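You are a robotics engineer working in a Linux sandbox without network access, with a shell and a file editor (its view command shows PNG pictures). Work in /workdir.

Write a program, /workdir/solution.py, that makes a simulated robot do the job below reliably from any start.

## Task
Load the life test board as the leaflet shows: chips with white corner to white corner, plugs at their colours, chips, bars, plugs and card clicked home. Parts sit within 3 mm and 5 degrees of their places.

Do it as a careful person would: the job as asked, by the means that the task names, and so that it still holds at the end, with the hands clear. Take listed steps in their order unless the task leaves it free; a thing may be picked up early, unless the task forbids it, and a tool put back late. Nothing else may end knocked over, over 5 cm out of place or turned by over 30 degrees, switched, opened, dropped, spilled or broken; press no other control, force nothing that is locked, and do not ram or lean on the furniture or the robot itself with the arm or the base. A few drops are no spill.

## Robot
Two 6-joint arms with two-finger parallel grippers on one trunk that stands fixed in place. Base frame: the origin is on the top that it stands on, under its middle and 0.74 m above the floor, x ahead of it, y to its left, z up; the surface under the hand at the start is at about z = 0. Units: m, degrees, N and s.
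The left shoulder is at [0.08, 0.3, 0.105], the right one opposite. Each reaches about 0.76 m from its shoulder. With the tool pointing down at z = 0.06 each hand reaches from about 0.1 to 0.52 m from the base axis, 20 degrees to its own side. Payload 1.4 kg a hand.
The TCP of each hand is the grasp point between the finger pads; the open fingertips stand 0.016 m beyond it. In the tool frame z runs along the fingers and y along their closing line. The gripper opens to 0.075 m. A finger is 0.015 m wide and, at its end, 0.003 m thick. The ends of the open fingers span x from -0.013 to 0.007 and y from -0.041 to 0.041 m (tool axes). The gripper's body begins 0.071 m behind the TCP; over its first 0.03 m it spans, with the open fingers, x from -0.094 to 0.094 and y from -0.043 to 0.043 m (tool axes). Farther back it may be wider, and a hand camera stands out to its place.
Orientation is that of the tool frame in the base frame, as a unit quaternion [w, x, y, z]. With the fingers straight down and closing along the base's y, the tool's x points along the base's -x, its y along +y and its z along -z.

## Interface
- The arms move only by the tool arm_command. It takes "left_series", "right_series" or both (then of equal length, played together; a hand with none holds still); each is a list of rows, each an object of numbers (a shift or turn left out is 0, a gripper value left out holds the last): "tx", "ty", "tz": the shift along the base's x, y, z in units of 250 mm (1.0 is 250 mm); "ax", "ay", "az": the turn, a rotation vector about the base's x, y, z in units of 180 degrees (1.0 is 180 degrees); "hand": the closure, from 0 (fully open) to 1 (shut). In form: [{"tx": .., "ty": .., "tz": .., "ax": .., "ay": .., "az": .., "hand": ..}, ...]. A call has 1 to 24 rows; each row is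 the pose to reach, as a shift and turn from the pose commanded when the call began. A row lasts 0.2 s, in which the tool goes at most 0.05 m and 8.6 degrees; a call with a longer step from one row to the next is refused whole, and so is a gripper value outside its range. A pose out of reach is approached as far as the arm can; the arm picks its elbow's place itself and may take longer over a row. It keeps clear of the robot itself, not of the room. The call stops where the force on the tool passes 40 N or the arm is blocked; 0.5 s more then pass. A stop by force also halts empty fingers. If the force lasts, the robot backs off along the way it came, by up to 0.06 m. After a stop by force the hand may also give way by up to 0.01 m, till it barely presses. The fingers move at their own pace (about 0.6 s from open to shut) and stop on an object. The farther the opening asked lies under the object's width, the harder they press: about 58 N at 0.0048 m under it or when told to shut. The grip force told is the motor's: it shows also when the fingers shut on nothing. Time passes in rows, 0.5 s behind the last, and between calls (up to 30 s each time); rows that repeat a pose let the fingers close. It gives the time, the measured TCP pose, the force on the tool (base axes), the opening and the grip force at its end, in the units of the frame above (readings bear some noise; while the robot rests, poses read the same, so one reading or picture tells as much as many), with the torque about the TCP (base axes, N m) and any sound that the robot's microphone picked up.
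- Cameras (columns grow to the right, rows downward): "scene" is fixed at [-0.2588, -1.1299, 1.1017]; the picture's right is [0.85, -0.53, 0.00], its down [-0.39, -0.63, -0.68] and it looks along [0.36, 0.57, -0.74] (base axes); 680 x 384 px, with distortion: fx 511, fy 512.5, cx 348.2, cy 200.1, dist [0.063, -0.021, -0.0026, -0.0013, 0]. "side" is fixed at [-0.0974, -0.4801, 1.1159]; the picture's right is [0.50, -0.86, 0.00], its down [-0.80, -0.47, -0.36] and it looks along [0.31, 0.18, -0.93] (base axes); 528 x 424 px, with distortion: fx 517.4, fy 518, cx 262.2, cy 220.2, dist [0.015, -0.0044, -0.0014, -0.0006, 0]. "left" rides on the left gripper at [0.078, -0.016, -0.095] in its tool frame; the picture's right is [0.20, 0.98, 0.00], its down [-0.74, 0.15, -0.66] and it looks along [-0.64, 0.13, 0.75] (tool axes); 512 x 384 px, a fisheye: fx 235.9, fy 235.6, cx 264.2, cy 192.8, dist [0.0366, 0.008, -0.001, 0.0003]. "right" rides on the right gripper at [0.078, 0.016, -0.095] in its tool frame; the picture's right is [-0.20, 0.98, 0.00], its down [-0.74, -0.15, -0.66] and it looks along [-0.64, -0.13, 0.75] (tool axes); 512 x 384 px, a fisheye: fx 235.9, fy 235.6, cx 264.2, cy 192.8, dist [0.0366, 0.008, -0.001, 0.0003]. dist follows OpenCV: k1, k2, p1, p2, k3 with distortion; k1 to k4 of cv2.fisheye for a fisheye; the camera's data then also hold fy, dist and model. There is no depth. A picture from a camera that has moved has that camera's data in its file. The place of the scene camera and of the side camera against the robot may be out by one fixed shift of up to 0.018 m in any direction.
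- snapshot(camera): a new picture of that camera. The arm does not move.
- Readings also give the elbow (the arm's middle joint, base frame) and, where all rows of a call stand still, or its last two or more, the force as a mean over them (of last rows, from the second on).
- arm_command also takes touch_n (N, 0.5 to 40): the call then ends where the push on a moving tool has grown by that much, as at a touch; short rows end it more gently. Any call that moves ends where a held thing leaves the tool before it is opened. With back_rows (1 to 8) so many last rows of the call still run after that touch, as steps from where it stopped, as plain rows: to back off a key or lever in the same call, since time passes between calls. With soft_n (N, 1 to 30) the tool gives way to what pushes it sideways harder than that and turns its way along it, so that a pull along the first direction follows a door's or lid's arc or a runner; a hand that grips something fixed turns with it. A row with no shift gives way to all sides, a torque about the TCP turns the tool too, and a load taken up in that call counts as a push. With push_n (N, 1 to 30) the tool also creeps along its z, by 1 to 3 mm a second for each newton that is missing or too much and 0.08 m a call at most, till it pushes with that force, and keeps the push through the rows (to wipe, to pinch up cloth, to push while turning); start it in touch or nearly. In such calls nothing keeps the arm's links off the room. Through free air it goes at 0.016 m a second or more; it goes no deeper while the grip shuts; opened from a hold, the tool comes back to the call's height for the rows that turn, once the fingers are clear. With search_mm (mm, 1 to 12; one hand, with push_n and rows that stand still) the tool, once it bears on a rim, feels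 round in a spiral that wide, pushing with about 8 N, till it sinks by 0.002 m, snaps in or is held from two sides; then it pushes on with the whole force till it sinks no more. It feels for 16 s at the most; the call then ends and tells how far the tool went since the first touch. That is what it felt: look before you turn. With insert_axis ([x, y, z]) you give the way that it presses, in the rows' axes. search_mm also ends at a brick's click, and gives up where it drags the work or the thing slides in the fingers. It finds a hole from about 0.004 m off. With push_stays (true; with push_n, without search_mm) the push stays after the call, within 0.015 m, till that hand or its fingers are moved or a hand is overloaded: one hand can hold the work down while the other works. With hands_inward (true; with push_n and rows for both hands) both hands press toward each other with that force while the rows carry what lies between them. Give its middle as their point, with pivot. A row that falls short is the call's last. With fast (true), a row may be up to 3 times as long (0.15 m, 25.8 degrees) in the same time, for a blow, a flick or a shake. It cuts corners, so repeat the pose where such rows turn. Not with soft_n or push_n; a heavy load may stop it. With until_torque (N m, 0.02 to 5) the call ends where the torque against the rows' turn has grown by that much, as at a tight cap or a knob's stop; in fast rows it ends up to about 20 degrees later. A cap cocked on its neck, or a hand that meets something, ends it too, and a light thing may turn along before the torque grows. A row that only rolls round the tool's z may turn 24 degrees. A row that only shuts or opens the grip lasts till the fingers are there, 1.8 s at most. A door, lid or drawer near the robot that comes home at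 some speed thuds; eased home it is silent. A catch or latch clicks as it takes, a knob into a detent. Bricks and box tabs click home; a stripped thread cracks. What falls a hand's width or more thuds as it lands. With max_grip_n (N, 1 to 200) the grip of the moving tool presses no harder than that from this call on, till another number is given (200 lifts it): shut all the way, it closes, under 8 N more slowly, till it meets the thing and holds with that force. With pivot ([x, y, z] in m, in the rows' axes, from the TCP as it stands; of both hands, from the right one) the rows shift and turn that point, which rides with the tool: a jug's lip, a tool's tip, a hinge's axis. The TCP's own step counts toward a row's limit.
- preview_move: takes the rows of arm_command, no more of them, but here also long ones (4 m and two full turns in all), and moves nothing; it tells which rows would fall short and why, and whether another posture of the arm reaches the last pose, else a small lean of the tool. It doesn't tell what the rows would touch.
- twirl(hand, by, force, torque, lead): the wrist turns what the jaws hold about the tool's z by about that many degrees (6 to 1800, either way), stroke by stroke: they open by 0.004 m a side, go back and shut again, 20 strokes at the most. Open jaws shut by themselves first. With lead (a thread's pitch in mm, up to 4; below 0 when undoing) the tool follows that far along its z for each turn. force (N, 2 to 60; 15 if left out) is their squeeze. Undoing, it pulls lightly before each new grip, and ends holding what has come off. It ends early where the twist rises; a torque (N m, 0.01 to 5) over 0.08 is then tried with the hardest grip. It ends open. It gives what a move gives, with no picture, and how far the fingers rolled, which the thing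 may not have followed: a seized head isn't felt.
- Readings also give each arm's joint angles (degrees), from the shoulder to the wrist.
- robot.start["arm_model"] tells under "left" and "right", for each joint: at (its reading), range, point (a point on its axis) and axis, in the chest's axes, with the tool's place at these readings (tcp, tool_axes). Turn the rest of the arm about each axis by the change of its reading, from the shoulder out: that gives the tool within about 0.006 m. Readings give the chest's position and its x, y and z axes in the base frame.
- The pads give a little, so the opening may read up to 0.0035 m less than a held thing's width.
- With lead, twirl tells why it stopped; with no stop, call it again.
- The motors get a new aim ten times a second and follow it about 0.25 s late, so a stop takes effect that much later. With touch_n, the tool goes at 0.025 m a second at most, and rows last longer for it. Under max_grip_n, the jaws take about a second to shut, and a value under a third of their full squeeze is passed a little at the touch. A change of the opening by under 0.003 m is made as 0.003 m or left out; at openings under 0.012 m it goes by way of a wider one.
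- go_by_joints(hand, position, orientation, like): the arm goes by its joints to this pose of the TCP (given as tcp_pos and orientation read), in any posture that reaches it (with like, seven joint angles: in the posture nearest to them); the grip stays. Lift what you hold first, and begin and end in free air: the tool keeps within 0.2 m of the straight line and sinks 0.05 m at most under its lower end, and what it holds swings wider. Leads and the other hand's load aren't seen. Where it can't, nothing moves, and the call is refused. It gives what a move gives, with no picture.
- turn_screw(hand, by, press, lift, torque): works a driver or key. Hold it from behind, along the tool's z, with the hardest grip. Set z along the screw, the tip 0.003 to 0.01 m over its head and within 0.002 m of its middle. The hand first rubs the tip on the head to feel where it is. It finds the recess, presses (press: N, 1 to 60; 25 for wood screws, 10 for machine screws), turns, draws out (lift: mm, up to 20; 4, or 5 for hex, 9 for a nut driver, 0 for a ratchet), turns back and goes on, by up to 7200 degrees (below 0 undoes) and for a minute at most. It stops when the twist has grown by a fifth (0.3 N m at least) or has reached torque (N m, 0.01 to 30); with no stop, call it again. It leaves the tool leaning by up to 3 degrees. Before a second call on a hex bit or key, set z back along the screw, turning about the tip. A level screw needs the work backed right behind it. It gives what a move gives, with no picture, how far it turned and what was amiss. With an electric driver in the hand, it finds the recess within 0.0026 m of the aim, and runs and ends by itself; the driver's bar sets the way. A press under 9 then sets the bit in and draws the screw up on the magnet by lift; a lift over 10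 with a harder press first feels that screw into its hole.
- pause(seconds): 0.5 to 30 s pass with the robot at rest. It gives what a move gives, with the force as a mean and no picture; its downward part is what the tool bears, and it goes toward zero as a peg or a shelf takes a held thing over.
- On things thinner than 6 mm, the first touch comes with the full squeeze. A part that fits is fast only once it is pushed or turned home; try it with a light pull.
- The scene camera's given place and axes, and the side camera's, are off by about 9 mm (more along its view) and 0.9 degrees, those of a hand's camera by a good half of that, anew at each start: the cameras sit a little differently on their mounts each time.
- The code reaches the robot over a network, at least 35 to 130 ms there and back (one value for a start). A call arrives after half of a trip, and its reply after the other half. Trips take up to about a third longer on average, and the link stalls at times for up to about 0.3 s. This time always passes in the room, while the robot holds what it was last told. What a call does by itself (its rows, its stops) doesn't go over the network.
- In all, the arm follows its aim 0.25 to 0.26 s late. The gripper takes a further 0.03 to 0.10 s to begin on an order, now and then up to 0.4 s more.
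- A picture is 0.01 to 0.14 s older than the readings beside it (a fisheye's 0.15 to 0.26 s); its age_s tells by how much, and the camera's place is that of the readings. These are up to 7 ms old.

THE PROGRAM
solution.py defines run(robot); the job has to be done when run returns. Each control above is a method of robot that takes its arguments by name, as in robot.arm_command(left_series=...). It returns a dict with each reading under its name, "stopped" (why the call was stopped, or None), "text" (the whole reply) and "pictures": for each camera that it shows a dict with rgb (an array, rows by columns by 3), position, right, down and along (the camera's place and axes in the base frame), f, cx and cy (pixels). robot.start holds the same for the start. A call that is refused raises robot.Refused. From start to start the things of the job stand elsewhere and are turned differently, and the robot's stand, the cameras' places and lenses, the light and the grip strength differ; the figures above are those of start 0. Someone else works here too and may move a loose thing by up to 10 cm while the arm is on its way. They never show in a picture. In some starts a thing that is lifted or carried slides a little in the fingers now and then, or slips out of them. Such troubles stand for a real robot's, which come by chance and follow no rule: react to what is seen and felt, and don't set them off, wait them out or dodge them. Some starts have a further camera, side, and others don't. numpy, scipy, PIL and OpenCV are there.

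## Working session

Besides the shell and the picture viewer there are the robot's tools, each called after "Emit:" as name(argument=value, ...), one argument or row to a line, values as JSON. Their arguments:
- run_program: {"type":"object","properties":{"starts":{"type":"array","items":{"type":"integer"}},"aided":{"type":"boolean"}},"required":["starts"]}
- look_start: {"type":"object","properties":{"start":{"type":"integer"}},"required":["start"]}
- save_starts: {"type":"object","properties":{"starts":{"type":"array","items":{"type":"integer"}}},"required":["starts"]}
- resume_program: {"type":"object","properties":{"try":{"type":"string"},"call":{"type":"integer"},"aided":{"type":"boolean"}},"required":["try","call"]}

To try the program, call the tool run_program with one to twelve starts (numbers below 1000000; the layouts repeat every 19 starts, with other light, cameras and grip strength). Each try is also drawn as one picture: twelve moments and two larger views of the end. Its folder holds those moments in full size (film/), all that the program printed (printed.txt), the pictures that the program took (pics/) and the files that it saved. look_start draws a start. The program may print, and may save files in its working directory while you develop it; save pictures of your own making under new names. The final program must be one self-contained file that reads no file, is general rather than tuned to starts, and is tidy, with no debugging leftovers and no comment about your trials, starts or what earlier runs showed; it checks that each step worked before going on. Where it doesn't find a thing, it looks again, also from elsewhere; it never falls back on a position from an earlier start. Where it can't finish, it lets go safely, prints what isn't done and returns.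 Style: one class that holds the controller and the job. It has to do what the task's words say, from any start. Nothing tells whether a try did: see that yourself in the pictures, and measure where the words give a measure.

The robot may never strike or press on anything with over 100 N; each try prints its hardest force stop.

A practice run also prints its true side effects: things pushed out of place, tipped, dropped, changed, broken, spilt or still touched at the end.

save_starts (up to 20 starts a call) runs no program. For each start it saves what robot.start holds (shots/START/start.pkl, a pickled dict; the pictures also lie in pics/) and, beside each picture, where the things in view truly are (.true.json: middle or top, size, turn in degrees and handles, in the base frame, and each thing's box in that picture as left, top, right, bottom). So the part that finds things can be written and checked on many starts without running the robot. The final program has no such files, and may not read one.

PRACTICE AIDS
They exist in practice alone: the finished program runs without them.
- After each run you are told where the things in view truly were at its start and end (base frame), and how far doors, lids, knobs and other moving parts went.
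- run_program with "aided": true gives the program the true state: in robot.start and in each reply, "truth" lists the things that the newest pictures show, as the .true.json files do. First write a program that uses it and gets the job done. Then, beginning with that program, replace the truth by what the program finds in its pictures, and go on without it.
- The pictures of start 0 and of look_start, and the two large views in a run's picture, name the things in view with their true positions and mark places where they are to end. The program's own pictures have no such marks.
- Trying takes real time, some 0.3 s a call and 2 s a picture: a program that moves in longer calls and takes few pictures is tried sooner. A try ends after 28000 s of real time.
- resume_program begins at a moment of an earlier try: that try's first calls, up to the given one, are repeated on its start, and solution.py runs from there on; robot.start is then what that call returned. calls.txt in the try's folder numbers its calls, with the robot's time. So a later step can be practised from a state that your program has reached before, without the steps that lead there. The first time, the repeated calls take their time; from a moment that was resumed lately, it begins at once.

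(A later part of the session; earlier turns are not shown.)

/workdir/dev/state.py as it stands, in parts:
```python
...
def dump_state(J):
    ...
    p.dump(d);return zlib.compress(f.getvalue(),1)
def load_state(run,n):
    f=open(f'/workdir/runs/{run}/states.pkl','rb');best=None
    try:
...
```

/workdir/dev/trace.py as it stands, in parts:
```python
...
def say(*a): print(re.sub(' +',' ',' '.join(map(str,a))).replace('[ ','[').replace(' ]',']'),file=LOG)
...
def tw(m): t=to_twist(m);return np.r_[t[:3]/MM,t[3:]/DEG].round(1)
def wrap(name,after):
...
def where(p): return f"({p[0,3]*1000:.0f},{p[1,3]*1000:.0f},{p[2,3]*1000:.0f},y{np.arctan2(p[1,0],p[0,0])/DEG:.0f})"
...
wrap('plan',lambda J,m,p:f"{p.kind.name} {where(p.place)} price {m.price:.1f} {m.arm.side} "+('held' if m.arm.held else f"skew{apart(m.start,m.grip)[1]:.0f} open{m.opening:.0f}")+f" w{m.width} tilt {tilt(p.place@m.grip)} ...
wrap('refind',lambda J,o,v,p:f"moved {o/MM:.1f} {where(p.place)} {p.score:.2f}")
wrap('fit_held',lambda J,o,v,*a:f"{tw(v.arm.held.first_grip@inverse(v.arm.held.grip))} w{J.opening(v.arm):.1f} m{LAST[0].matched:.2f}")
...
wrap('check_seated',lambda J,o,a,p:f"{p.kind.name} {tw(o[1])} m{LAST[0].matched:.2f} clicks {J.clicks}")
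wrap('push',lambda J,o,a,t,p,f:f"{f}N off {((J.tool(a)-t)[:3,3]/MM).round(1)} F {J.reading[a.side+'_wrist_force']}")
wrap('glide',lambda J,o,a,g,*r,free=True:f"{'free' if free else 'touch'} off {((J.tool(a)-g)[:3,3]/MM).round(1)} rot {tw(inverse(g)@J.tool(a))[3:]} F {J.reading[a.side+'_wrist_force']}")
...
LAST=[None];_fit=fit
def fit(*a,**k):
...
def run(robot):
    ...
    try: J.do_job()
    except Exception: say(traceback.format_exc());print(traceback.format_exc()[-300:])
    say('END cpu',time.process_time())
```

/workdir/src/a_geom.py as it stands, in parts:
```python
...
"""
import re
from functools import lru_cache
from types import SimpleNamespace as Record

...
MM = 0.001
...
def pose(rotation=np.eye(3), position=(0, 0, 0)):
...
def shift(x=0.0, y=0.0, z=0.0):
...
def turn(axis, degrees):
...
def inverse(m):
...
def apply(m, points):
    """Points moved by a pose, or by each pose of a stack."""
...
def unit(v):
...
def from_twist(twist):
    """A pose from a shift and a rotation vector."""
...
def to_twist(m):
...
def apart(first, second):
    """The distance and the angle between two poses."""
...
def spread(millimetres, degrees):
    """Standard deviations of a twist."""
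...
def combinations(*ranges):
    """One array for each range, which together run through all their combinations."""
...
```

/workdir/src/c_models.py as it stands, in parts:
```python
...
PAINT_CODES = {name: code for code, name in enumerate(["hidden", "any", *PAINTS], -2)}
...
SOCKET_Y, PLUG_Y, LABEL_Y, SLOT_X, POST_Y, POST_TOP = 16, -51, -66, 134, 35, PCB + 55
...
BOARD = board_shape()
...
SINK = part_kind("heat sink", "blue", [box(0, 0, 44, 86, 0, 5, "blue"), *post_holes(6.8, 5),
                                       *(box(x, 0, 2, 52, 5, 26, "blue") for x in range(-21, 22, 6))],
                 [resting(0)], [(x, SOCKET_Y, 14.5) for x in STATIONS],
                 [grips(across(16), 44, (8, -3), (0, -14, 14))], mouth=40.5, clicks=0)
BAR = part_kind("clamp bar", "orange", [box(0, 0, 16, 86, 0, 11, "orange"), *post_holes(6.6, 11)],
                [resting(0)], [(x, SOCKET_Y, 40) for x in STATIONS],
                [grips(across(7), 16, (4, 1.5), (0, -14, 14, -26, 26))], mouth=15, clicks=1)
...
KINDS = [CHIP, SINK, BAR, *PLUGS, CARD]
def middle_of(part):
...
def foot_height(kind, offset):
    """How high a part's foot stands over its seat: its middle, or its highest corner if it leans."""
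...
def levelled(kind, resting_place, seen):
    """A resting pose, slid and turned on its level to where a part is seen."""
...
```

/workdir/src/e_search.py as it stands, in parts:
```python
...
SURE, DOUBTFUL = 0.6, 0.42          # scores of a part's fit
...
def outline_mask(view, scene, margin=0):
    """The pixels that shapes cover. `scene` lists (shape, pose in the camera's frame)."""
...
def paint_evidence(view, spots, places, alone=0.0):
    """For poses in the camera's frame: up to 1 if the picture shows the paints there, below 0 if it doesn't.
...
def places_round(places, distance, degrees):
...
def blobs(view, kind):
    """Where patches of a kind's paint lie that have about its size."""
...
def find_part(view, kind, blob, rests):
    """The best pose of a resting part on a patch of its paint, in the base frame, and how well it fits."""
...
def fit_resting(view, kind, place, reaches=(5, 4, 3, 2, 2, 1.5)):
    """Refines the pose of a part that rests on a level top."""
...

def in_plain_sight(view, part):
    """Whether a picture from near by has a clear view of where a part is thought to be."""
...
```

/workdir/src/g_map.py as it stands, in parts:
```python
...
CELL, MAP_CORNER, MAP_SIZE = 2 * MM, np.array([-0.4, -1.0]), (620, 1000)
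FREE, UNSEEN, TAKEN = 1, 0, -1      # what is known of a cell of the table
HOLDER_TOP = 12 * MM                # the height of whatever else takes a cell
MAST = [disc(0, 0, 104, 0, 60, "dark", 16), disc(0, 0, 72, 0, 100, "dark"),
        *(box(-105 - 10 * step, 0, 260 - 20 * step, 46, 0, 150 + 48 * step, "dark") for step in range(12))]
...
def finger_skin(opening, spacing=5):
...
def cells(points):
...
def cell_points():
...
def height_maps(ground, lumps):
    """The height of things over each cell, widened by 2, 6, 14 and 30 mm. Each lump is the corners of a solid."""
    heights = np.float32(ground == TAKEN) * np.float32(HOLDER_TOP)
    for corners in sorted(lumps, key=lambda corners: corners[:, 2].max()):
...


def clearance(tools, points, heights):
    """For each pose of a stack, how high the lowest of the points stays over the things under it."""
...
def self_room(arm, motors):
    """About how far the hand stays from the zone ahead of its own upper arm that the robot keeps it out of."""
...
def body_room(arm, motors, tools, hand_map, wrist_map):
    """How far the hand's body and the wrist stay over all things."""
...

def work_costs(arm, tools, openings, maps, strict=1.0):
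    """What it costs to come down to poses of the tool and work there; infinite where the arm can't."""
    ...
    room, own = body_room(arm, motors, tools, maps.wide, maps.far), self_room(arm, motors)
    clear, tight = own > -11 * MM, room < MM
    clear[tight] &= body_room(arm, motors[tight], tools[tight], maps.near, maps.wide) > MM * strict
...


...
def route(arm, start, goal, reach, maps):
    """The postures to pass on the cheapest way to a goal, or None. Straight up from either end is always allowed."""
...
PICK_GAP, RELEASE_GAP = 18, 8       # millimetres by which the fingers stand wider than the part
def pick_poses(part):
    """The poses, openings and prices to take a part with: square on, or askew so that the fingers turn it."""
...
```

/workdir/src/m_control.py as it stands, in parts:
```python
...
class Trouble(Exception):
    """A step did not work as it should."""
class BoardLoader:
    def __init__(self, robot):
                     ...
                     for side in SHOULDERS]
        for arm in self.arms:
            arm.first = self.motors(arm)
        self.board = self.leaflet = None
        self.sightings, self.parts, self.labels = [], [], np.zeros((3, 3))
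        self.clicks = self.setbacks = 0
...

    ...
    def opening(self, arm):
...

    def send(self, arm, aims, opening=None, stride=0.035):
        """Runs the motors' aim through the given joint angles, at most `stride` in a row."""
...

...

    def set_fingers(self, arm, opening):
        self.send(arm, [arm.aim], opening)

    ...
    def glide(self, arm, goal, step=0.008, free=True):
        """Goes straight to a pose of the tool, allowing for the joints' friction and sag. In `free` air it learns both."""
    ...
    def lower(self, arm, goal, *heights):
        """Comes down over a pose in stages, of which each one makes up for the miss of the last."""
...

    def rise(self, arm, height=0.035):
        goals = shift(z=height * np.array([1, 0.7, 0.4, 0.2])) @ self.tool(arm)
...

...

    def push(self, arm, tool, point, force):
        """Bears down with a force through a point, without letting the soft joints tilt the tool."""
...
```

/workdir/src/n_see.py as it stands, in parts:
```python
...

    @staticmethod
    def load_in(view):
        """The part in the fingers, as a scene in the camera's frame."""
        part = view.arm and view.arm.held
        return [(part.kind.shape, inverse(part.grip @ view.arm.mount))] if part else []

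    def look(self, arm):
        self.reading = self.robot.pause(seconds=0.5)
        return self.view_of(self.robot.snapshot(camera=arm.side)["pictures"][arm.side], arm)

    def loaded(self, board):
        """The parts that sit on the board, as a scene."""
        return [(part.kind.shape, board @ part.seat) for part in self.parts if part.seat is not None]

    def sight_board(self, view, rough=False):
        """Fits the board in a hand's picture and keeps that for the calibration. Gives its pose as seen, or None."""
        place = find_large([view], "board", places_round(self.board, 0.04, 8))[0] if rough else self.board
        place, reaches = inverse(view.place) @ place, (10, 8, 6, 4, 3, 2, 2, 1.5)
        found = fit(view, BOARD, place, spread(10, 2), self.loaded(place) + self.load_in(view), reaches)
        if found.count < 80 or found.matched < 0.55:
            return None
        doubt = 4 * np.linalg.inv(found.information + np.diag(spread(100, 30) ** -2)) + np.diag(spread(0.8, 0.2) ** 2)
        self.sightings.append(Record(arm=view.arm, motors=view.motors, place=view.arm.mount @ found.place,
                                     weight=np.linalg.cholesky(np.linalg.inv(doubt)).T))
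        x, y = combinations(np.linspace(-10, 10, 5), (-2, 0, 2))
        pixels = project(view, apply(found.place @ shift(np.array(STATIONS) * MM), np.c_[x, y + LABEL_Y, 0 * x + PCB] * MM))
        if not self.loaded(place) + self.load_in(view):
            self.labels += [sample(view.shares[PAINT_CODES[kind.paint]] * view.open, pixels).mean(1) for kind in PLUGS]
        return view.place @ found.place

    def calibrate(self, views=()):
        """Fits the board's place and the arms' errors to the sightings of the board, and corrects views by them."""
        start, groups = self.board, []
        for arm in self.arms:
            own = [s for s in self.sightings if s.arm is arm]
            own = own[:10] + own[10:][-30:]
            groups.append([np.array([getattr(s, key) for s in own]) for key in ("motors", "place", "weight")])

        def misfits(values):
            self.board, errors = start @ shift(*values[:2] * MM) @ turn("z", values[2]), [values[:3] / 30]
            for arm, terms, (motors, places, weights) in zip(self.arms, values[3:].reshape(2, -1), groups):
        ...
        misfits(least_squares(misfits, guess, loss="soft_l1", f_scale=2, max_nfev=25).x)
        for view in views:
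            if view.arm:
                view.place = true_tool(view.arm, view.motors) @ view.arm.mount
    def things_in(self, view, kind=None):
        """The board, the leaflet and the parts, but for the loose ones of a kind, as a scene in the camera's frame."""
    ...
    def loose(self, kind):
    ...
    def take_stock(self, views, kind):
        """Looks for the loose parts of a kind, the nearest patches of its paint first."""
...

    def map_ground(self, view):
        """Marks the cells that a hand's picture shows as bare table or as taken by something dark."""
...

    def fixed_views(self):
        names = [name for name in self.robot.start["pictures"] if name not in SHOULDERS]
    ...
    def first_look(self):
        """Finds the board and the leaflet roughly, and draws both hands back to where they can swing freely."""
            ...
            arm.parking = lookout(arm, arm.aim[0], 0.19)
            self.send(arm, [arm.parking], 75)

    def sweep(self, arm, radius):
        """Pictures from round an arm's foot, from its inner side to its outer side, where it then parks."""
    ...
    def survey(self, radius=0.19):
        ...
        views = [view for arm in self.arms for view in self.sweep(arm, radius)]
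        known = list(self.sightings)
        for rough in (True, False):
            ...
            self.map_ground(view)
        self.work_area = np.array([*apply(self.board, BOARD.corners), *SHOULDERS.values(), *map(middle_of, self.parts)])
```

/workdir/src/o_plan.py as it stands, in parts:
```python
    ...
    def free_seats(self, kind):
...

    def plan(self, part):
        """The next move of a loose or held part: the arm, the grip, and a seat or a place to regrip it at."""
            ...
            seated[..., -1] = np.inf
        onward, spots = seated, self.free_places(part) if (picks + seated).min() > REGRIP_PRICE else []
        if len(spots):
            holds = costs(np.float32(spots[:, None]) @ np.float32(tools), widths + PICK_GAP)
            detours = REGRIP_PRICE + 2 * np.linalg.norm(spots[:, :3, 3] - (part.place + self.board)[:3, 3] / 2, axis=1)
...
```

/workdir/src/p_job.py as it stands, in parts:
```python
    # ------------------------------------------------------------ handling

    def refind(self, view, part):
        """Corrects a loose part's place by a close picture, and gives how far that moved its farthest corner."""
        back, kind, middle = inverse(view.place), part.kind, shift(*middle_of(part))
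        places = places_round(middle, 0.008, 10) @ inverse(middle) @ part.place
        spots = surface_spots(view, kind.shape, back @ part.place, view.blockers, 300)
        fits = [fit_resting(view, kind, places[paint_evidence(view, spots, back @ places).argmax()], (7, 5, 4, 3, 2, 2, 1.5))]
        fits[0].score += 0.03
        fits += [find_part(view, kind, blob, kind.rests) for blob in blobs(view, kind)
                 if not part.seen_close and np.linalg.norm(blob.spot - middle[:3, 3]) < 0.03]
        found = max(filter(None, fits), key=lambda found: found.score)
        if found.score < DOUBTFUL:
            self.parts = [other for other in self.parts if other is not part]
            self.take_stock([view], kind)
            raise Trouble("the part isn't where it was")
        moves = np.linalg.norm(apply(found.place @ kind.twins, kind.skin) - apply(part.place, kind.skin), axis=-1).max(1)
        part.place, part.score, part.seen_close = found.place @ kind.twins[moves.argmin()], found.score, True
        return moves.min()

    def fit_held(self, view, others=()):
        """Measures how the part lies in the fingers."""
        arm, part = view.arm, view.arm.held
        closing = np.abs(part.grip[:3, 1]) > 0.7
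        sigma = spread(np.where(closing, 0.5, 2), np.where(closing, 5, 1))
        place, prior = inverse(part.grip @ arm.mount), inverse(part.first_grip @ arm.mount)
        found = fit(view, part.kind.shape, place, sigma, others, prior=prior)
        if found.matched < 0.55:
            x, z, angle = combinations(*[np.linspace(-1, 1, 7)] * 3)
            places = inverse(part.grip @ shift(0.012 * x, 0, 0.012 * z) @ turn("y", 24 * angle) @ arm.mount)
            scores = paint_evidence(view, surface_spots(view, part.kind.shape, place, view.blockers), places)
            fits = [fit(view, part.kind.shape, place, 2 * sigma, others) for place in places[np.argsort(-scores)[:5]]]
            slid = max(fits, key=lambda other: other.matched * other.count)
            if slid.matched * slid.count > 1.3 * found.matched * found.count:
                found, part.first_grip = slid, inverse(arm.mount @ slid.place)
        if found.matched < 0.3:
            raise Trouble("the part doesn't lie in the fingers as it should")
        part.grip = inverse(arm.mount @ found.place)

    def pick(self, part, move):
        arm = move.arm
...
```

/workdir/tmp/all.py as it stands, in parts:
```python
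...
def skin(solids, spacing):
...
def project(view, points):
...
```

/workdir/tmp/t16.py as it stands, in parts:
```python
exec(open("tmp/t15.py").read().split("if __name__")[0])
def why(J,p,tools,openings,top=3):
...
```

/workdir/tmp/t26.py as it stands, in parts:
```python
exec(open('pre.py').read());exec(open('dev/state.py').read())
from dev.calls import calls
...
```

```bash
cd /workdir && python - <<'E'
def sub(f,a,b,n=1):
    s=open(f).read();assert s.count(a)>=1,(f,a);open(f,'w').write(s.replace(a,b) if n==0 else s.replace(a,b,n))
def cut(f,a,b,new):
    s=open(f).read();i=s.index(a);j=s.index(b,i) if b else len(s);open(f,'w').write(s[:i]+new+s[j:])
g='src/g_map.py'
sub(g,'def work_costs(arm, tools, openings, maps, strict=1.0):','def work_costs(arm, tools, openings, maps, strict=1.0, own_room=8 * MM):')
sub(g,'clear, tight = own > -11 * MM,','clear, tight = own > own_room,')
sub(g,'FREE, UNSEEN, TAKEN = 1, 0, -1      # what is known of a cell of the table','FREE, UNSEEN, HOLDER, STRAY = 1, 0, -1, -2      # what is known of a cell of the table')
sub(g,'HOLDER_TOP = 12 * MM                # the height of whatever else takes a cell\n','HOLDER_TOP = 12 * MM\n')
sub(g,'np.float32(ground == TAKEN)','np.float32(ground < UNSEEN)')
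sub('tmp/t15.py','=TAKEN','=HOLDER')
m='src/m_control.py'
cut(m,'    def send(','    def set_fingers','''    @staticmethod
    def series(arm, aims, opening):
        """The rows that take the motors' aim through the given joint angles."""
        start, tools = tool_at(arm.side, arm.aim), tool_at(arm.side, np.array(aims))
        moves = np.c_[(tools[:, :3, 3] - start[:3, 3]) / 0.25,
                      Rotation.from_matrix(tools[:, :3, :3] @ start[:3, :3].T).as_rotvec() / np.pi]
        grip = {} if opening is None else {"hand": float(np.clip(1 - opening / 75, 0, 1))}
        return {arm.side + "_series": [dict(zip(("tx", "ty", "tz", "ax", "ay", "az"), move), **grip) for move in moves.tolist()]}

    def send(self, arm, aims, opening=None, stride=0.035):
        """Runs the motors' aim through the given joint angles, at most `stride` in a row."""
        steps = []
        for before, after in zip([arm.aim, *aims], aims):
            fine = tool_at(arm.side, np.linspace(before, after, 9))
            lengths, turns = apart(fine[:-1], fine[1:])
            count = int(8 * max(lengths.max() / stride, turns.max() / 7.5)) + 1
            steps += list(np.linspace(before, after, count + 1)[1:])
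        for first in range(0, len(steps), 24):
            batch = steps[first:first + 24]
            self.reading, arm.aim = self.robot.arm_command(**self.series(arm, batch, opening)), batch[-1]
            self.clicks += len(re.findall("snap|click", self.reading.get("heard", "")))
            short = re.search(rf"out of reach[^(]*\\b{len(batch)} \\(", self.reading["text"])
            reason = self.reading["stopped"] or short and "a pose is out of reach"
            if reason:
                if "robot's body" in self.reading["text"]:
                    arm.barred.append(arm.aim)
                self.reset_aim(arm)
                raise Trouble(reason)

    def allowed(self, arm, tool, opening):
        """Asks the robot whether it lets the hand come to a pose near the arm's own foot, and a little nearer."""
        inward = unit((SHOULDERS[arm.side] - tool[:3, 3]) * (1, 1, 0))
        near = motors_for(arm, shift(*np.outer((-0.07, 0, 0.004), inward)[:, :2].T, (0.04, 0.02, 0)) @ tool)[0]
        ends = [arm.aim, lookout(arm, arm.aim[0], 0.2), lookout(arm, near[0, 0], 0.2), *near]
        aims = np.concatenate([np.linspace(a, b, count + 1)[1:] for a, b, count in zip(ends, ends[1:], (4, 9, 4, 4, 2))])
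        text = self.robot.preview_move(**self.series(arm, aims, opening))["text"]
        return not re.search(rf"short[^(]*\\b({len(aims) - 1}|{len(aims)})\\b", text)

    def reset_aim(self, arm):
        """Makes the commanded pose known, where the arm stands."""
        arm.aim = self.motors(arm)
        tool = tool_at(arm.side, arm.aim + arm.bias)
        x, y, z, w = Rotation.from_matrix(tool[:3, :3]).as_quat().tolist()
        with suppress(self.robot.Refused):
            self.reading = self.robot.go_by_joints(hand=arm.side, position=tool[:3, 3].tolist(), orientation=[w, x, y, z])
            arm.aim = arm.aim + arm.bias

''')
cut(m,'    def rise(','    def push','''    @staticmethod
    def over(arm, tool, height):
        """A pose raised by a height, or by as much of it as the arm allows."""
        tools = shift(z=height * np.array([1, 0.8, 0.6, 0.4, 0.2])) @ tool
        return tools[np.argmax(motors_for(arm, tools)[1] > 0.5)]

    def rise(self, arm, height=0.035):
        self.glide(arm, self.over(arm, self.tool(arm), height), free=False)

    def travel(self, arm, goal):
        """Goes round whatever stands in the way to a posture."""
        reach = finger_skin(round(self.opening(arm)))
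        if arm.held:
            reach = np.r_[reach, apply(inverse(arm.held.grip), arm.held.kind.skin)]
        path = route(arm, self.motors(arm), goal, reach, self.maps(arm, arm.held, parked=False))
        if path is None:
            raise Trouble("no clear way")
        self.send(arm, path + arm.bias)

    def park(self, arm):
        if np.abs(self.motors(arm) - arm.parking).max() > 5:
            self.travel(arm, arm.parking)

    def go_to(self, arm, tool, height, opening=None):
        """Parks the other arm and travels to a height over a pose of the tool, with the fingers no wider than need be."""
        self.park(self.arms[arm is self.arms[0]])
        if opening is not None and opening < self.opening(arm) - 3:
            self.set_fingers(arm, opening)
        self.travel(arm, motors_for(arm, self.over(arm, tool, height))[0])
        if opening is not None and opening > self.opening(arm) + 1:
            self.set_fingers(arm, opening)

''')
sub('src/a_geom.py','import re\n','import re\nfrom contextlib import suppress\n')
n='src/n_see.py'
sub(n,'''        for view in views:
            if view.arm:''','''        for part in self.parts:
            if part.seat is not None:
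                part.place = self.board @ part.seat
        for view in views:
            if view.arm:''')
cut(n,'    def map_ground','    def fixed_views','''    def map_ground(self, view, strays=False):
        """Marks the cells that a hand's picture shows as bare table, as a dark holder or, for now, as a stray part."""
        low, high = np.sort(np.array(cells(view.place[:3, 3] + np.array([[-0.42], [0.42]]))).T, axis=0)
        window = np.s_[low[0]:high[0], low[1]:high[1]]
        points = cell_points()[window] + np.float32([0, 0, 9 * MM]) * np.float32([0, 1])[:, None, None, None]
        steep = unit(points - np.float32(view.place[:3, 3]))[..., 2] < -0.55
        pixels = project(view, apply(np.float32(inverse(view.place)), points))
        unknown = view.open * ~outline_mask(view, self.things_in(view), 3)
        self.ground[self.ground == STRAY] = UNSEEN
        for mark, paints in ((STRAY, {kind.paint for kind in KINDS if strays}), (HOLDER, ["dark"])):
            share = view.shares[[PAINT_CODES[paint] for paint in paints]].sum(0) * unknown
            taken = (steep & (sample(share, pixels) > 0.5)).all(0)
            self.ground[window][cv2.morphologyEx(np.uint8(taken), cv2.MORPH_OPEN, np.ones((5, 5))) > 0] = mark
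        self.ground[window][(steep & (sample(view.shares[PAINT_CODES["table"]] * view.open, pixels) > 0.6)).any(0)] = FREE

''')
cut(n,'    def sweep','        known = list','''    def clear_lookout(self, arm, swing, radii):
        """The first lookout at a bearing that keeps well clear of all things, or None."""
        motors, maps = lookout(arm, swing, np.array(radii)), self.maps(arm, parked=False)
        tools = true_tool(arm, motors)
        room = np.minimum(body_room(arm, motors, tools, maps.far, maps.far), clearance(tools, finger_skin(75), maps.far))
        return next(iter(motors[room > 0]), None)

    def sweep(self, arm, radius):
        """Pictures from round an arm's foot, from its inner side to its outer side."""
        views = []
        self.set_fingers(arm, 75)
        for swing in np.arange(-100, 100, 32) * np.sign(SHOULDERS[arm.side][1]):
            motors = self.clear_lookout(arm, swing, (radius, radius - 0.03))
            if motors is not None:
                with suppress(Trouble):
                    self.travel(arm, motors)
                    views.append(self.look(arm))
        return views

    def survey(self, radius=0.19):
        """Looks all round, calibrates the arms by the board, lists the loose parts and finds where to park."""
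        views = [view for arm in self.arms for view in self.sweep(arm, radius)]
''')
sub(n,'''        self.work_area =''','''        for arm in self.arms:
            parking = self.clear_lookout(arm, self.motors(arm)[0], (0.38, 0.32, 0.26))
            arm.parking = self.motors(arm) if parking is None else parking
        self.work_area =''')
sub(n,"self.send(arm, [arm.parking], 75)","self.send(arm, [arm.parking])")
o='src/o_plan.py'
cut(o,'    def plan(','        onward, spots','''    def prices(self, part, maps, tools, openings, ask=True):
        """For each arm, the costs of poses of the tool. If none is safely possible, the robot is asked about the best."""
        strict = [0.3 if arm.held is part else 1 for arm in self.arms]
        prices = np.array([work_costs(arm, tools, openings, *its) for arm, *its in zip(self.arms, maps, strict)])
        if ask and np.isinf(prices).all():
            daring = np.array([work_costs(arm, tools, openings, *its, -12 * MM) for arm, *its in zip(self.arms, maps, strict)])
            for index in zip(*np.unravel_index(np.argsort(daring, None)[:min(40, np.isfinite(daring).sum())], daring.shape)):
                if self.allowed(self.arms[index[0]], tools[index[1:]], np.broadcast_to(openings, daring.shape)[index]):
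                    prices[index] = daring[index]
        return prices + self.setbacks * self.chance.random(prices.shape)

    def plan(self, part):
        """The next move of a loose or held part: the arm, the grip, and a seat or a place to regrip it at."""
        kind, maps = part.kind, [self.maps(arm, part) for arm in self.arms]
        tools, widths, held = kind.grips, kind.widths, [arm.held is part for arm in self.arms]
        seats = (np.array(self.free_seats(kind))[:, None] @ kind.twins).reshape(-1, 4, 4)
        goals = self.board @ shift(z=kind.entry) @ seats[:, None]
        seated = 2 * self.prices(part, maps, goals @ tools, widths + RELEASE_GAP)
        if any(held):
            direct = 2 * self.prices(part, maps, goals @ part.grip, part.width + RELEASE_GAP)
            seated = np.concatenate([seated, direct + (np.inf if part.failures > 1 else 0)], -1)
            tools, widths, starts = np.r_[tools, [part.grip]], np.r_[widths, part.width], None
            picks = np.full((2, 1, len(tools)), np.inf)
            picks[held, 0, -1] = 0
        else:
            starts, openings, extras = pick_poses(part)
            variants = self.prices(part, maps, starts, openings) + extras
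            picks = variants.min(1, keepdims=True)
''')
sub(o,'holds = costs(np.float32(spots[:, None]) @ np.float32(tools), widths + PICK_GAP)','holds = self.prices(part, maps, np.float32(spots[:, None]) @ np.float32(tools), widths + PICK_GAP, False)')
open('src/p_job.py','w').write('''    # ------------------------------------------------------------ handling

    def refind(self, view, part, anew=False):
        """Corrects a loose part's place by a close picture. Gives its pose as seen, and how far it was out."""
        kind, fits = part.kind, [refit(view, part)]
        fits[0].score += 0.03
        fits += [find_part(view, kind, blob, kind.rests) for blob in blobs(view, kind)
                 if anew and np.linalg.norm(blob.spot - middle_of(part)) < 0.03]
        found = max(filter(None, fits), key=lambda found: found.score)
        if found.score < DOUBTFUL:
            self.forget(part)
            self.take_stock([view], kind)
            raise Trouble("the part isn't where it was")
        moves = np.linalg.norm(apply(found.place @ kind.twins, kind.skin) - apply(part.place, kind.skin), axis=-1).max(1)
        part.place, part.score = found.place @ kind.twins[moves.argmin()], found.score
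        return found.seen @ kind.twins[moves.argmin()], moves.min()

    def forget(self, part):
        self.parts = [other for other in self.parts if other is not part]

    def mind_neighbours(self, view, part):
        """Corrects the places of the things round a part by a close picture."""
        for other in self.parts:
            if other.seat is None and 0 < np.linalg.norm(middle_of(other) - middle_of(part)) < 0.12:
                found = refit(view, other)
                other.place = found.place if found.score > SURE else other.place
        self.map_ground(view, strays=True)

    def fit_held(self, view, others=()):
        """Measures how the part lies in the fingers."""
        arm, part = view.arm, view.arm.held
        closing = np.abs(part.grip[:3, 1]) > 0.7
        sigma = spread(np.where(closing, 0.5, 2), np.where(closing, 1.5, 1))
        found = fit(view, part.kind.shape, part.sight, sigma, others, prior=part.first_sight)
        if found.matched < 0.55:
            x, z, angle = combinations(*[np.linspace(-1, 1, 7)] * 3)
            places = inverse(part.grip @ shift(0.012 * x, 0, 0.012 * z) @ turn("y", 24 * angle) @ arm.mount)
            scores = paint_evidence(view, surface_spots(view, part.kind.shape, part.sight, view.blockers), places)
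            fits = [fit(view, part.kind.shape, place, 3 * sigma, others) for place in places[np.argsort(-scores)[:5]]]
            slid = max(fits, key=lambda other: other.matched * other.count)
            if slid.matched * slid.count > 1.3 * found.matched * found.count:
                found, part.first_sight = slid, slid.place
        if found.matched < 0.3:
            raise Trouble("the part doesn't lie in the fingers as it should")
        part.sight = found.place
        part.grip = inverse(arm.mount @ pose(part.sight[:3, :3], part.sight[:3, 3] * part.scale))

    def pick(self, part, move):
        arm = move.arm
        self.go_to(arm, part.place @ move.start, 0.035, move.opening)
        view = self.look(arm)
        seen, moved = self.refind(view, part, anew=True)
        self.mind_neighbours(view, part)
        cost = work_costs(arm, (part.place @ move.start)[None], move.opening - 4, self.maps(arm, part), 0, -15 * MM)
        if moved > 0.015 or np.isinf(cost):
            raise Trouble("the part needs another grip")
        self.lower(arm, seen @ move.start, 26, 18)
        seen, moved = self.refind(self.look(arm), part)
        if moved > 0.006:
            raise Trouble("the part has moved")
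        self.lower(arm, seen @ move.start, 11, 5)
        self.glide(arm, seen @ move.start, 0.005, free=False)
        arm.source = self.tool(arm)
        self.set_fingers(arm, 0)
        if not -5 < self.opening(arm) - move.width < 3:
            self.set_fingers(arm, move.opening)
            raise Trouble("the fingers didn't close on the part")
        arm.held, part.width, part.failures, part.scale = part, move.width, 0, 1.0
        part.grip = move.grip @ from_twist(to_twist(inverse(seen @ move.start) @ arm.source) * (1, 0, 1, 0, 1, 0))
        part.first_sight = part.sight = inverse(part.grip @ arm.mount)
        self.rise(arm)
        self.fit_held(self.look(arm))

    def release(self, arm, gap):
        part, arm.held = arm.held, None
        self.set_fingers(arm, part.width + gap)

    def put_down(self, arm, place):
        part = arm.held
        self.go_to(arm, place @ part.grip, 0.025)
        self.fit_held(self.look(arm))
        self.lower(arm, place @ part.grip, 14, 6)
        self.glide(arm, shift(z=-0.004) @ place @ part.grip, 0.003, free=False)
        part.place = place
        self.release(arm, PICK_GAP)
        self.rise(arm)

    def see_board(self, arm):
        """A new picture, and the board's pose in its camera's frame."""
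        view = self.look(arm)
        for rough in (False, True):
            board = self.sight_board(view, rough)
            if board is not None:
                if np.linalg.norm((board - self.board)[:3, 3]) > 0.003:
                    board = inverse(view.place) @ board
                    self.calibrate([view])
                    return view, board
                return view, inverse(view.place) @ board
        raise Trouble("the board isn't seen")

    def over_seat(self, arm, seat):
        """Where a picture shows the seat, and the held part's pose in the seat's frame."""
        view, board = self.see_board(arm)
        self.fit_held(view, [(BOARD, board)] + self.loaded(board))
        return view.place @ board @ seat, inverse(arm.held.grip @ arm.mount @ board @ seat)

    def touch_down(self, arm, seat, aside=0.0):
        """Lines the held part up over its seat's mouth and sets it down lightly; then as `over_seat`."""
        goal = self.over_seat(arm, seat)[0] @ shift(aside, aside, arm.held.kind.mouth) @ arm.held.grip
        self.lower(arm, goal, 5.5, 3)
        self.glide(arm, shift(z=-0.005) @ goal, 0.002, free=False)
        return self.over_seat(arm, seat)

    def enter(self, arm, seat):
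        """Lets the held part into its guides, anew while it lands on their rim.

        A picture tells a small part's distance poorly, so that is measured first, with the part set on the rim.
        """
        part, kind = arm.held, arm.held.kind
        mouth = shift(z=kind.mouth)
        self.go_to(arm, self.board @ seat @ mouth @ part.grip, max(0.022, POST_TOP * MM + 0.01 - (seat @ mouth)[2, 3]))
        goal = self.over_seat(arm, seat)[0] @ mouth @ part.grip
        self.lower(arm, goal, max(15, (self.tool(arm) - goal)[2, 3] / MM - 8), 9)
        for attempt in range(12):
            measuring = attempt == 0 and kind not in (SINK, BAR)
            goal, offset = self.touch_down(arm, seat, 0.003 * measuring)
            if measuring:
                camera = (offset @ part.grip @ arm.mount)[2, 3]
                part.scale = np.clip(part.scale * (camera - kind.mouth) / (camera - offset[2, 3]), 0.96, 1.04)
            elif foot_height(kind, offset) < kind.mouth - (1.1 * MM if kind.entry else 2 * MM):
                return goal
            self.rise(arm, 0.009)
        raise Trouble("the part doesn't enter its seat")

    def press(self, arm, point):
        """Pushes down through a point, harder and harder till a click is heard."""
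        tool = self.tool(arm)
        for force in (10, 18, 25, 31, 36):
            if not self.clicks:
                self.push(arm, tool, point, force)
        self.push(arm, tool, point, 0)

    def insert(self, arm, seat):
        part, kind, self.clicks = arm.held, arm.held.kind, 0
        goal = self.enter(arm, seat)
        if not kind.entry:
            self.glide(arm, goal @ shift(z=-0.002) @ part.grip, 0.004, free=False)
            goal, offset = self.over_seat(arm, seat)
            if kind.clicks:
                self.press(arm, goal[:3, 3])
                goal, offset = self.over_seat(arm, seat)
            if not self.clicks and foot_height(kind, offset) > 4 * MM:
                self.rise(arm, kind.mouth + 0.01)
                raise Trouble("the part jams in its guides")
        part.seat, part.place, part.fast = seat, self.board @ seat, self.clicks > 0
        self.release(arm, RELEASE_GAP)
        self.rise(arm)

    def check_seated(self, arm, part):
        """Where a new picture shows a part's seat. A part that doesn't sit there is loose again."""
        view, board = self.see_board(arm)
        others = [(BOARD, board)] + [(other.kind.shape, board @ other.seat) for other in self.parts
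                                     if other.seat is not None and other is not part]
        found = fit(view, part.kind.shape, board @ part.seat, spread((1.5, 1.5, 2), 3), others)
        offset = inverse(board @ part.seat) @ found.place
        if found.matched < 0.45 or foot_height(part.kind, offset) > 5 * MM or apart(np.eye(4), offset)[1] > 3.5:
            part.place, part.seat = levelled(part.kind, part.place @ shift(z=part.kind.mouth), part.place @ offset), None
            raise Trouble("the part doesn't sit in its seat")
        return view.place @ board @ part.seat

    def make_fast(self, part):
        """Checks a part that has been let go in its seat and, if it is to click, presses it with the shut fingers."""
        if not part.kind.clicks:
            self.check_seated(self.last_arm, part)
            part.fast = True
            return
        top = shift(z=part.kind.skin[:, 2].max())
        yaw, pitch = combinations(np.arange(0, 360, 15), np.arange(-35, 36, 7))
        tips = top @ turn("z", yaw) @ turn("y", 180 - pitch) @ shift(-MM, 0, -0.016)
        tools = shift(z=0.006) @ part.place @ tips
        costs = self.prices(part, [self.maps(arm) for arm in self.arms], tools, 6)
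        costs += [apart(self.tool(arm), tools)[1] / 200 + (arm is not self.last_arm) for arm in self.arms]
        if np.isinf(costs.min()):
            raise Trouble("no way to press the part")
        side, index = np.unravel_index(costs.argmin(), costs.shape)
        arm, tip, self.clicks = self.arms[side], tips[index], 0
        self.go_to(arm, part.place @ tip, 0.035, 0)
        goal = self.check_seated(arm, part)
        self.lower(arm, goal @ tip, 18, 8)
        self.glide(arm, goal @ tip, 0.003, free=False)
        try:
            self.press(arm, (goal @ top)[:3, 3])
        finally:
            part.fast = self.clicks > 0
        self.rise(arm)
        if not part.fast:
            raise Trouble("the part doesn't click")

    # ------------------------------------------------------------ the job

    def holder(self):
        return next((arm for arm in self.arms if arm.held), None)

    def missing(self, kind):
        """How many seats of a kind lack a part that sits fast."""
        return len(self.free_seats(kind)) + len(self.unfastened(kind))

    def unfastened(self, kind):
        return [part for part in self.parts if part.kind is kind and part.seat is not None and not part.fast]

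    def step(self, kind):
        """Takes a part of a kind one step further: off the table, to where it can be regripped, to its seat or home."""
        arm = self.holder()
        for part in self.unfastened(kind):
            return self.make_fast(part)
        for part in [arm.held] if arm else self.loose(kind):
            move = self.plan(part)
            if np.isfinite(move.price):
                self.last_arm = move.arm
                if not arm:
                    return self.pick(part, move)
                return self.put_down(arm, move.place) if move.seat is None else self.insert(arm, move.seat)
        if arm:
            return self.put_down(arm, arm.held.place)
        self.survey((0.24, 0.19)[self.setbacks % 2])
        self.setbacks += 1

    def recover(self):
        """Draws the hands up after trouble, and forgets a part that has left the fingers."""
        self.setbacks += 1
        for arm in self.arms:
            part = arm.held
            if part:
                part.failures += 1
                if self.opening(arm) < part.width - 6:
                    arm.held = None
                    self.forget(part)
            if self.tool(arm)[2, 3] < 0.09:
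                with suppress(Trouble):
                    self.rise(arm, 0.025)

    def load(self, kind):
        """Fills the seats of a kind, and tells whether that worked."""
        for left in range(self.missing(kind), 0, -1):
            self.setbacks = 0
            for _ in range(30):
                if self.missing(kind) < left or self.setbacks > 8:
                    break
                try:
                    self.step(kind)
                except (Trouble, self.robot.Refused):
                    self.recover()
            if self.missing(kind) >= left:
                return False
        return True

    def withdraw(self):
        """Lets go of whatever is held where it is safe, and takes the hands away."""
        for arm in self.arms:
            if arm.held:
                with suppress(Trouble):
                    self.put_down(arm, arm.held.place)
        for arm in self.arms:
            with suppress(Trouble):
                self.park(arm)

    def do_job(self):
        self.first_look()
        self.survey()
        all(self.load(kind) for kind in KINDS)
        self.withdraw()
        for kind in KINDS:
            if self.missing(kind):
                print(f"Not done: {self.missing(kind)} x {kind.name}")


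''')
sub('src/p_job.py','kind not in (SINK, BAR)','kind is not SINK and kind is not BAR')
sub(m,'self.board = self.leaflet = None','self.board = self.leaflet = self.last_arm = None')
sub('src/e_search.py','def in_plain_sight','''def refit(view, part):
    """The best fit of a resting part near where it is thought to be."""
    back, middle = inverse(view.place), shift(*middle_of(part))
    places = places_round(middle, 0.008, 10) @ inverse(middle) @ part.place
    spots = surface_spots(view, part.kind.shape, back @ part.place, view.blockers, 300)
    return fit_resting(view, part.kind, places[paint_evidence(view, spots, back @ places).argmax()], (7, 5, 4, 3, 2, 2, 1.5))


def in_plain_sight''')
t='dev/trace.py'
cut(t,"wrap('refind'","wrap('push'",'''wrap('refind',lambda J,o,v,p,anew=0:f"moved {o[1]/MM:.1f} {where(o[0])} dz{(o[0]-p.place)[2,3]/MM:.1f} {p.score:.2f}")
wrap('fit_held',lambda J,o,v,*a:f"{tw(inverse(v.arm.held.first_sight)@v.arm.held.sight)} w{J.opening(v.arm):.1f} m{LAST[0].matched:.2f}")
wrap('over_seat',lambda J,o,a,s:f"{tw(o[1])} m{LAST[0].matched:.2f}")
wrap('touch_down',lambda J,o,a,s,d=0:f"{a.held.kind.name} {'RIM' if d else ''} {tw(o[1]@shift(z=-a.held.kind.mouth))}")
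wrap('allowed',lambda J,o,a,t,w:f"{o} {a.side} own {self_room(a,motors_for(a,t[None])[0])[0]/MM:.0f} {motors_for(a,t)[0].round()}")
wrap('check_seated',lambda J,o,a,p:f"{p.kind.name} {tw(inverse(o)@J.tool(a)@a.mount@LAST[0].place)} m{LAST[0].matched:.2f} clicks {J.clicks}")
exec(open('/workdir/dev/state.py').read()) if 0 else None
STATES=open('states.pkl','wb')
for _n in('plan','travel','make_fast'):
    def _mk(f):
        def g(self,*a,**k):
            self.args=a;pickle.dump((self.robot.n,dump_state(self)),STATES);STATES.flush();return f(self,*a,**k)
        return g
    setattr(BoardLoader,_n,_mk(getattr(BoardLoader,_n)))
''')
sub(t,"exec(open('/workdir/dev/state.py').read()) if 0 else None\n",open('dev/state.py').read().split('def load_state')[0])
sub(t,"except Exception: say(","except Exception: say('CRASH');say(")
sub(t,"say('END cpu',time.process_time())","say('END cpu',round(time.process_time()),'missing',[J.missing(k) for k in KINDS])")
E
./mk.sh dev/trace.py; cat > tr.sh <<'E'
#!/bin/bash
# tr.sh run [from] [to] [exclude regex]
awk -F'[# ]' -v a=${2:-0} -v b=${3:-99999} '{n=($2==""?$3:$2)+0} n==0||(n>=a&&n<=b)' runs/$1/trace.txt | grep -vE "${4:-glide|fit_held|refind|over_seat|push|labels|allowed|snap|touch_down|check_seated| held }" | cut -c1-${W:-150}
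E
chmod +x tr.sh
```

```text
(no output)
```

Emit:
run_program(
  starts=[19,25,29,30],
)

```text
start 19: the program ran to its end; ended at 897 s after 824 calls; force stops 0; side effects: lt leaflet is still touched; picture: runs/016_start19/film.png
truly, at the start (base frame, m): heat sink middle [0.345, 0.092, 0.013], turned -12.0 degrees; heat sink middle [0.1, 0.072, 0.013], turned 66.0 degrees; heat sink middle [0.438, -0.177, 0.013], turned 173.0 degrees; ceramic chip middle [0.219, 0.037, 0.017], turned -92.0 degrees; clamp bar middle [0.289, -0.646, 0.006], turned -89.0 degrees; red load plug middle [0.17, -0.757, 0.007], turned 131.0 degrees; ceramic chip middle [0.216, -0.038, 0.017], turned -92.0 degrees; clamp bar middle [0.275, -0.682, 0.006], turned -90.0 degrees; yellow load plug middle [0.121, -0.496, 0.007], turned -147.0 degrees; ceramic chip middle [0.213, -0.113, 0.017], turned -92.0 degrees; clamp bar middle [0.248, -0.774, 0.006], turned -112.0 degrees; white load plug middle [0.091, -0.583, 0.007], turned 52.0 degrees; pattern card middle [0.318, -0.57, 0.032], turned -85.0 degrees; board leaflet middle [0.56, -0.46, 0.133], turned -82.0 degrees; card block middle [0.318, -0.569, 0.007], turned -85.0 degrees; chip stand middle [0.216, -0.038, 0.006], turned -92.0 degrees
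truly, at the end (base frame, m): heat sink middle [0.255, -0.43, 0.045], turned -90.0 degrees; heat sink middle [0.256, -0.27, 0.045], turned 90.0 degrees; heat sink middle [0.256, -0.35, 0.045], turned 90.0 degrees; clamp bar middle [0.256, -0.27, 0.064], turned -90.0 degrees; red load plug middle [0.17, -0.757, 0.007], turned 131.0 degrees; clamp bar middle [0.256, -0.35, 0.064], turned -90.0 degrees; yellow load plug middle [0.121, -0.496, 0.007], turned -147.0 degrees; clamp bar middle [0.256, -0.43, 0.064], turned -90.0 degrees; white load plug middle [0.365, -0.214, 0.007], turned -151.0 degrees; pattern card middle [0.318, -0.57, 0.032], turned -85.0 degrees; board leaflet middle [0.689, -0.515, 0.133], turned -98.0 degrees; card block middle [0.318, -0.569, 0.007], turned -85.0 degrees
Not done: 1 x white plug
Not done: 1 x yellow plug
Not done: 1 x red plug
Not done: 1 x pattern card

start 25: the program ran to its end; ended at 330 s after 250 calls; force stops 0; side effects: none; picture: runs/016_start25/film.png
truly, at the start (base frame, m): heat sink middle [0.368, 0.386, 0.013], turned -139.0 degrees; heat sink middle [0.314, 0.227, 0.013], turned -84.0 degrees; heat sink middle [0.378, -0.048, 0.013], turned -69.0 degrees; ceramic chip middle [0.177, 0.187, 0.017], turned -118.0 degrees; clamp bar middle [0.39, -0.215, 0.006], turned -99.0 degrees; red load plug middle [0.249, -0.404, 0.007], turned -116.0 degrees; ceramic chip middle [0.141, 0.121, 0.017], turned -118.0 degrees; clamp bar middle [0.412, -0.296, 0.006], turned -36.0 degrees; yellow load plug middle [0.137, -0.11, 0.007], turned -95.0 degrees; ceramic chip middle [0.106, 0.055, 0.017], turned -118.0 degrees; clamp bar middle [0.228, -0.5, 0.006], turned 97.0 degrees; white load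 plug middle [0.085, -0.171, 0.007], turned 29.0 degrees; pattern card middle [0.311, -0.28, 0.032], turned -72.0 degrees; card block middle [0.31, -0.279, 0.007], turned -72.0 degrees; plug carrier middle [0.18, -0.335, 0.005], turned -90.0 degrees; board leaflet middle [0.559, 0.037, 0.133], turned -89.0 degrees
truly, at the end (base frame, m): heat sink middle [0.368, 0.386, 0.013], turned -139.0 degrees; heat sink middle [0.314, 0.227, 0.013], turned -84.0 degrees; heat sink middle [0.378, -0.048, 0.013], turned -69.0 degrees; ceramic chip middle [0.256, -0.13, 0.028], turned -90.0 degrees; clamp bar middle [0.39, -0.215, 0.006], turned -99.0 degrees; red load plug middle [0.249, -0.404, 0.007], turned -116.0 degrees; ceramic chip middle [0.141, 0.121, 0.017], turned -118.0 degrees; clamp bar middle [0.412, -0.296, 0.006], turned -36.0 degrees; yellow load plug middle [0.129, -0.039, 0.007], turned -90.0 degrees; ceramic chip middle [0.106, 0.055, 0.017], turned -118.0 degrees; clamp bar middle [0.228, -0.5, 0.006], turned 97.0 degrees; white load plug middle [0.085, -0.171, 0.007], turned 29.0 degrees; pattern card middle [0.311, -0.28, 0.032], turned -72.0 degrees; card block middle [0.31, -0.279, 0.007], turned -72.0 degrees; plug carrier middle [0.18, -0.335, 0.005], turned -90.0 degrees
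Not done: 2 x chip
Not done: 3 x heat sink
Not done: 3 x clamp bar
Not done: 1 x white plug
Not done: 1 x yellow plug
Not done: 1 x red plug
Not done: 1 x pattern card

start 29: the program ran to its end; ended at 444 s after 320 calls; force stops 0; side effects: none; picture: runs/016_start29/film.png
truly, at the start (base frame, m): heat sink middle [0.102, 0.028, 0.013], turned -7.0 degrees; heat sink middle [0.389, -0.129, 0.013], turned -67.0 degrees; heat sink middle [0.293, 0.095, 0.013], turned 103.0 degrees; ceramic chip middle [0.185, 0.18, 0.017], turned -90.0 degrees; clamp bar middle [0.271, -0.473, 0.006], turned -85.0 degrees; red load plug middle [0.027, -0.485, 0.007], turned -33.0 degrees; ceramic chip middle [0.185, 0.105, 0.017], turned -90.0 degrees; clamp bar middle [0.329, -0.55, 0.006], turned -117.0 degrees; yellow load plug middle [0.139, -0.358, 0.007], turned -36.0 degrees; ceramic chip middle [0.185, 0.03, 0.017], turned -90.0 degrees; clamp bar middle [0.241, -0.651, 0.006], turned -168.0 degrees; white load plug middle [0.107, -0.549, 0.007], turned 111.0 degrees; pattern card middle [0.321, -0.383, 0.032], turned -81.0 degrees; card block middle [0.32, -0.382, 0.007], turned -81.0 degrees; board leaflet middle [0.563, -0.221, 0.133], turned -93.0 degrees; chip stand middle [0.185, 0.105, 0.006], turned -90.0 degrees
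truly, at the end (base frame, m): 
Not done: 1 x chip
Not done: 3 x heat sink
Not done: 3 x clamp bar
Not done: 1 x white plug
Not done: 1 x yellow plug
Not done: 1 x red plug
Not done: 1 x pattern card

start 30: the program ran to its end; ended at 798 s after 811 calls; force stops 1, the hardest at 55 N; side effects: none; picture: runs/016_start30/film.png
truly, at the start (base frame, m): heat sink middle [0.264, 0.476, 0.013], turned -95.0 degrees; heat sink middle [0.321, 0.673, 0.013], turned -119.0 degrees; heat sink middle [0.35, 0.358, 0.013], turned 3.0 degrees; ceramic chip middle [0.107, 0.595, 0.017], turned -80.0 degrees; clamp bar middle [0.214, -0.087, 0.006], turned -85.0 degrees; red load plug middle [0.013, -0.16, 0.007], turned -78.0 degrees; ceramic chip middle [0.12, 0.521, 0.017], turned -80.0 degrees; clamp bar middle [0.3, -0.166, 0.006], turned -99.0 degrees; yellow load plug middle [0.05, 0.138, 0.007], turned -96.0 degrees; ceramic chip middle [0.132, 0.447, 0.017], turned -80.0 degrees; clamp bar middle [0.248, -0.265, 0.006], turned -47.0 degrees; white load plug middle [0.057, -0.088, 0.007], turned 32.0 degrees; pattern card middle [0.255, 0.003, 0.032], turned -72.0 degrees; board leaflet middle [0.525, 0.198, 0.133], turned -80.0 degrees; card block middle [0.255, 0.005, 0.007], turned -72.0 degrees; plug carrier middle [0.13, -0.085, 0.005], turned -90.0 degrees
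truly, at the end (base frame, m): heat sink middle [0.207, 0.12, 0.045], turned -90.0 degrees; heat sink middle [0.207, 0.28, 0.045], turned -90.0 degrees; heat sink middle [0.207, 0.2, 0.045], turned -89.0 degrees; ceramic chip middle [0.206, 0.28, 0.028], turned -90.0 degrees; clamp bar middle [0.214, -0.087, 0.006], turned -85.0 degrees; red load plug middle [0.013, -0.16, 0.007], turned -78.0 degrees; ceramic chip middle [0.206, 0.2, 0.028], turned -90.0 degrees; clamp bar middle [0.3, -0.166, 0.006], turned -99.0 degrees; yellow load plug middle [0.05, 0.138, 0.007], turned -96.0 degrees; clamp bar middle [0.248, -0.265, 0.006], turned -47.0 degrees; white load plug middle [0.057, -0.088, 0.007], turned 32.0 degrees; pattern card middle [0.254, 0.007, 0.032], turned -72.0 degrees; chip stand middle [0.12, 0.521, 0.006], turned -80.0 degrees; plug carrier middle [0.13, -0.085, 0.005], turned -90.0 degrees; card block middle [0.255, 0.004, 0.007], turned -72.0 degrees; board leaflet middle [0.525, 0.198, 0.133], turned -80.0 degrees
Not done: 3 x clamp bar
Not done: 1 x white plug
Not done: 1 x yellow plug
Not done: 1 x red plug
Not done: 1 x pattern card
```

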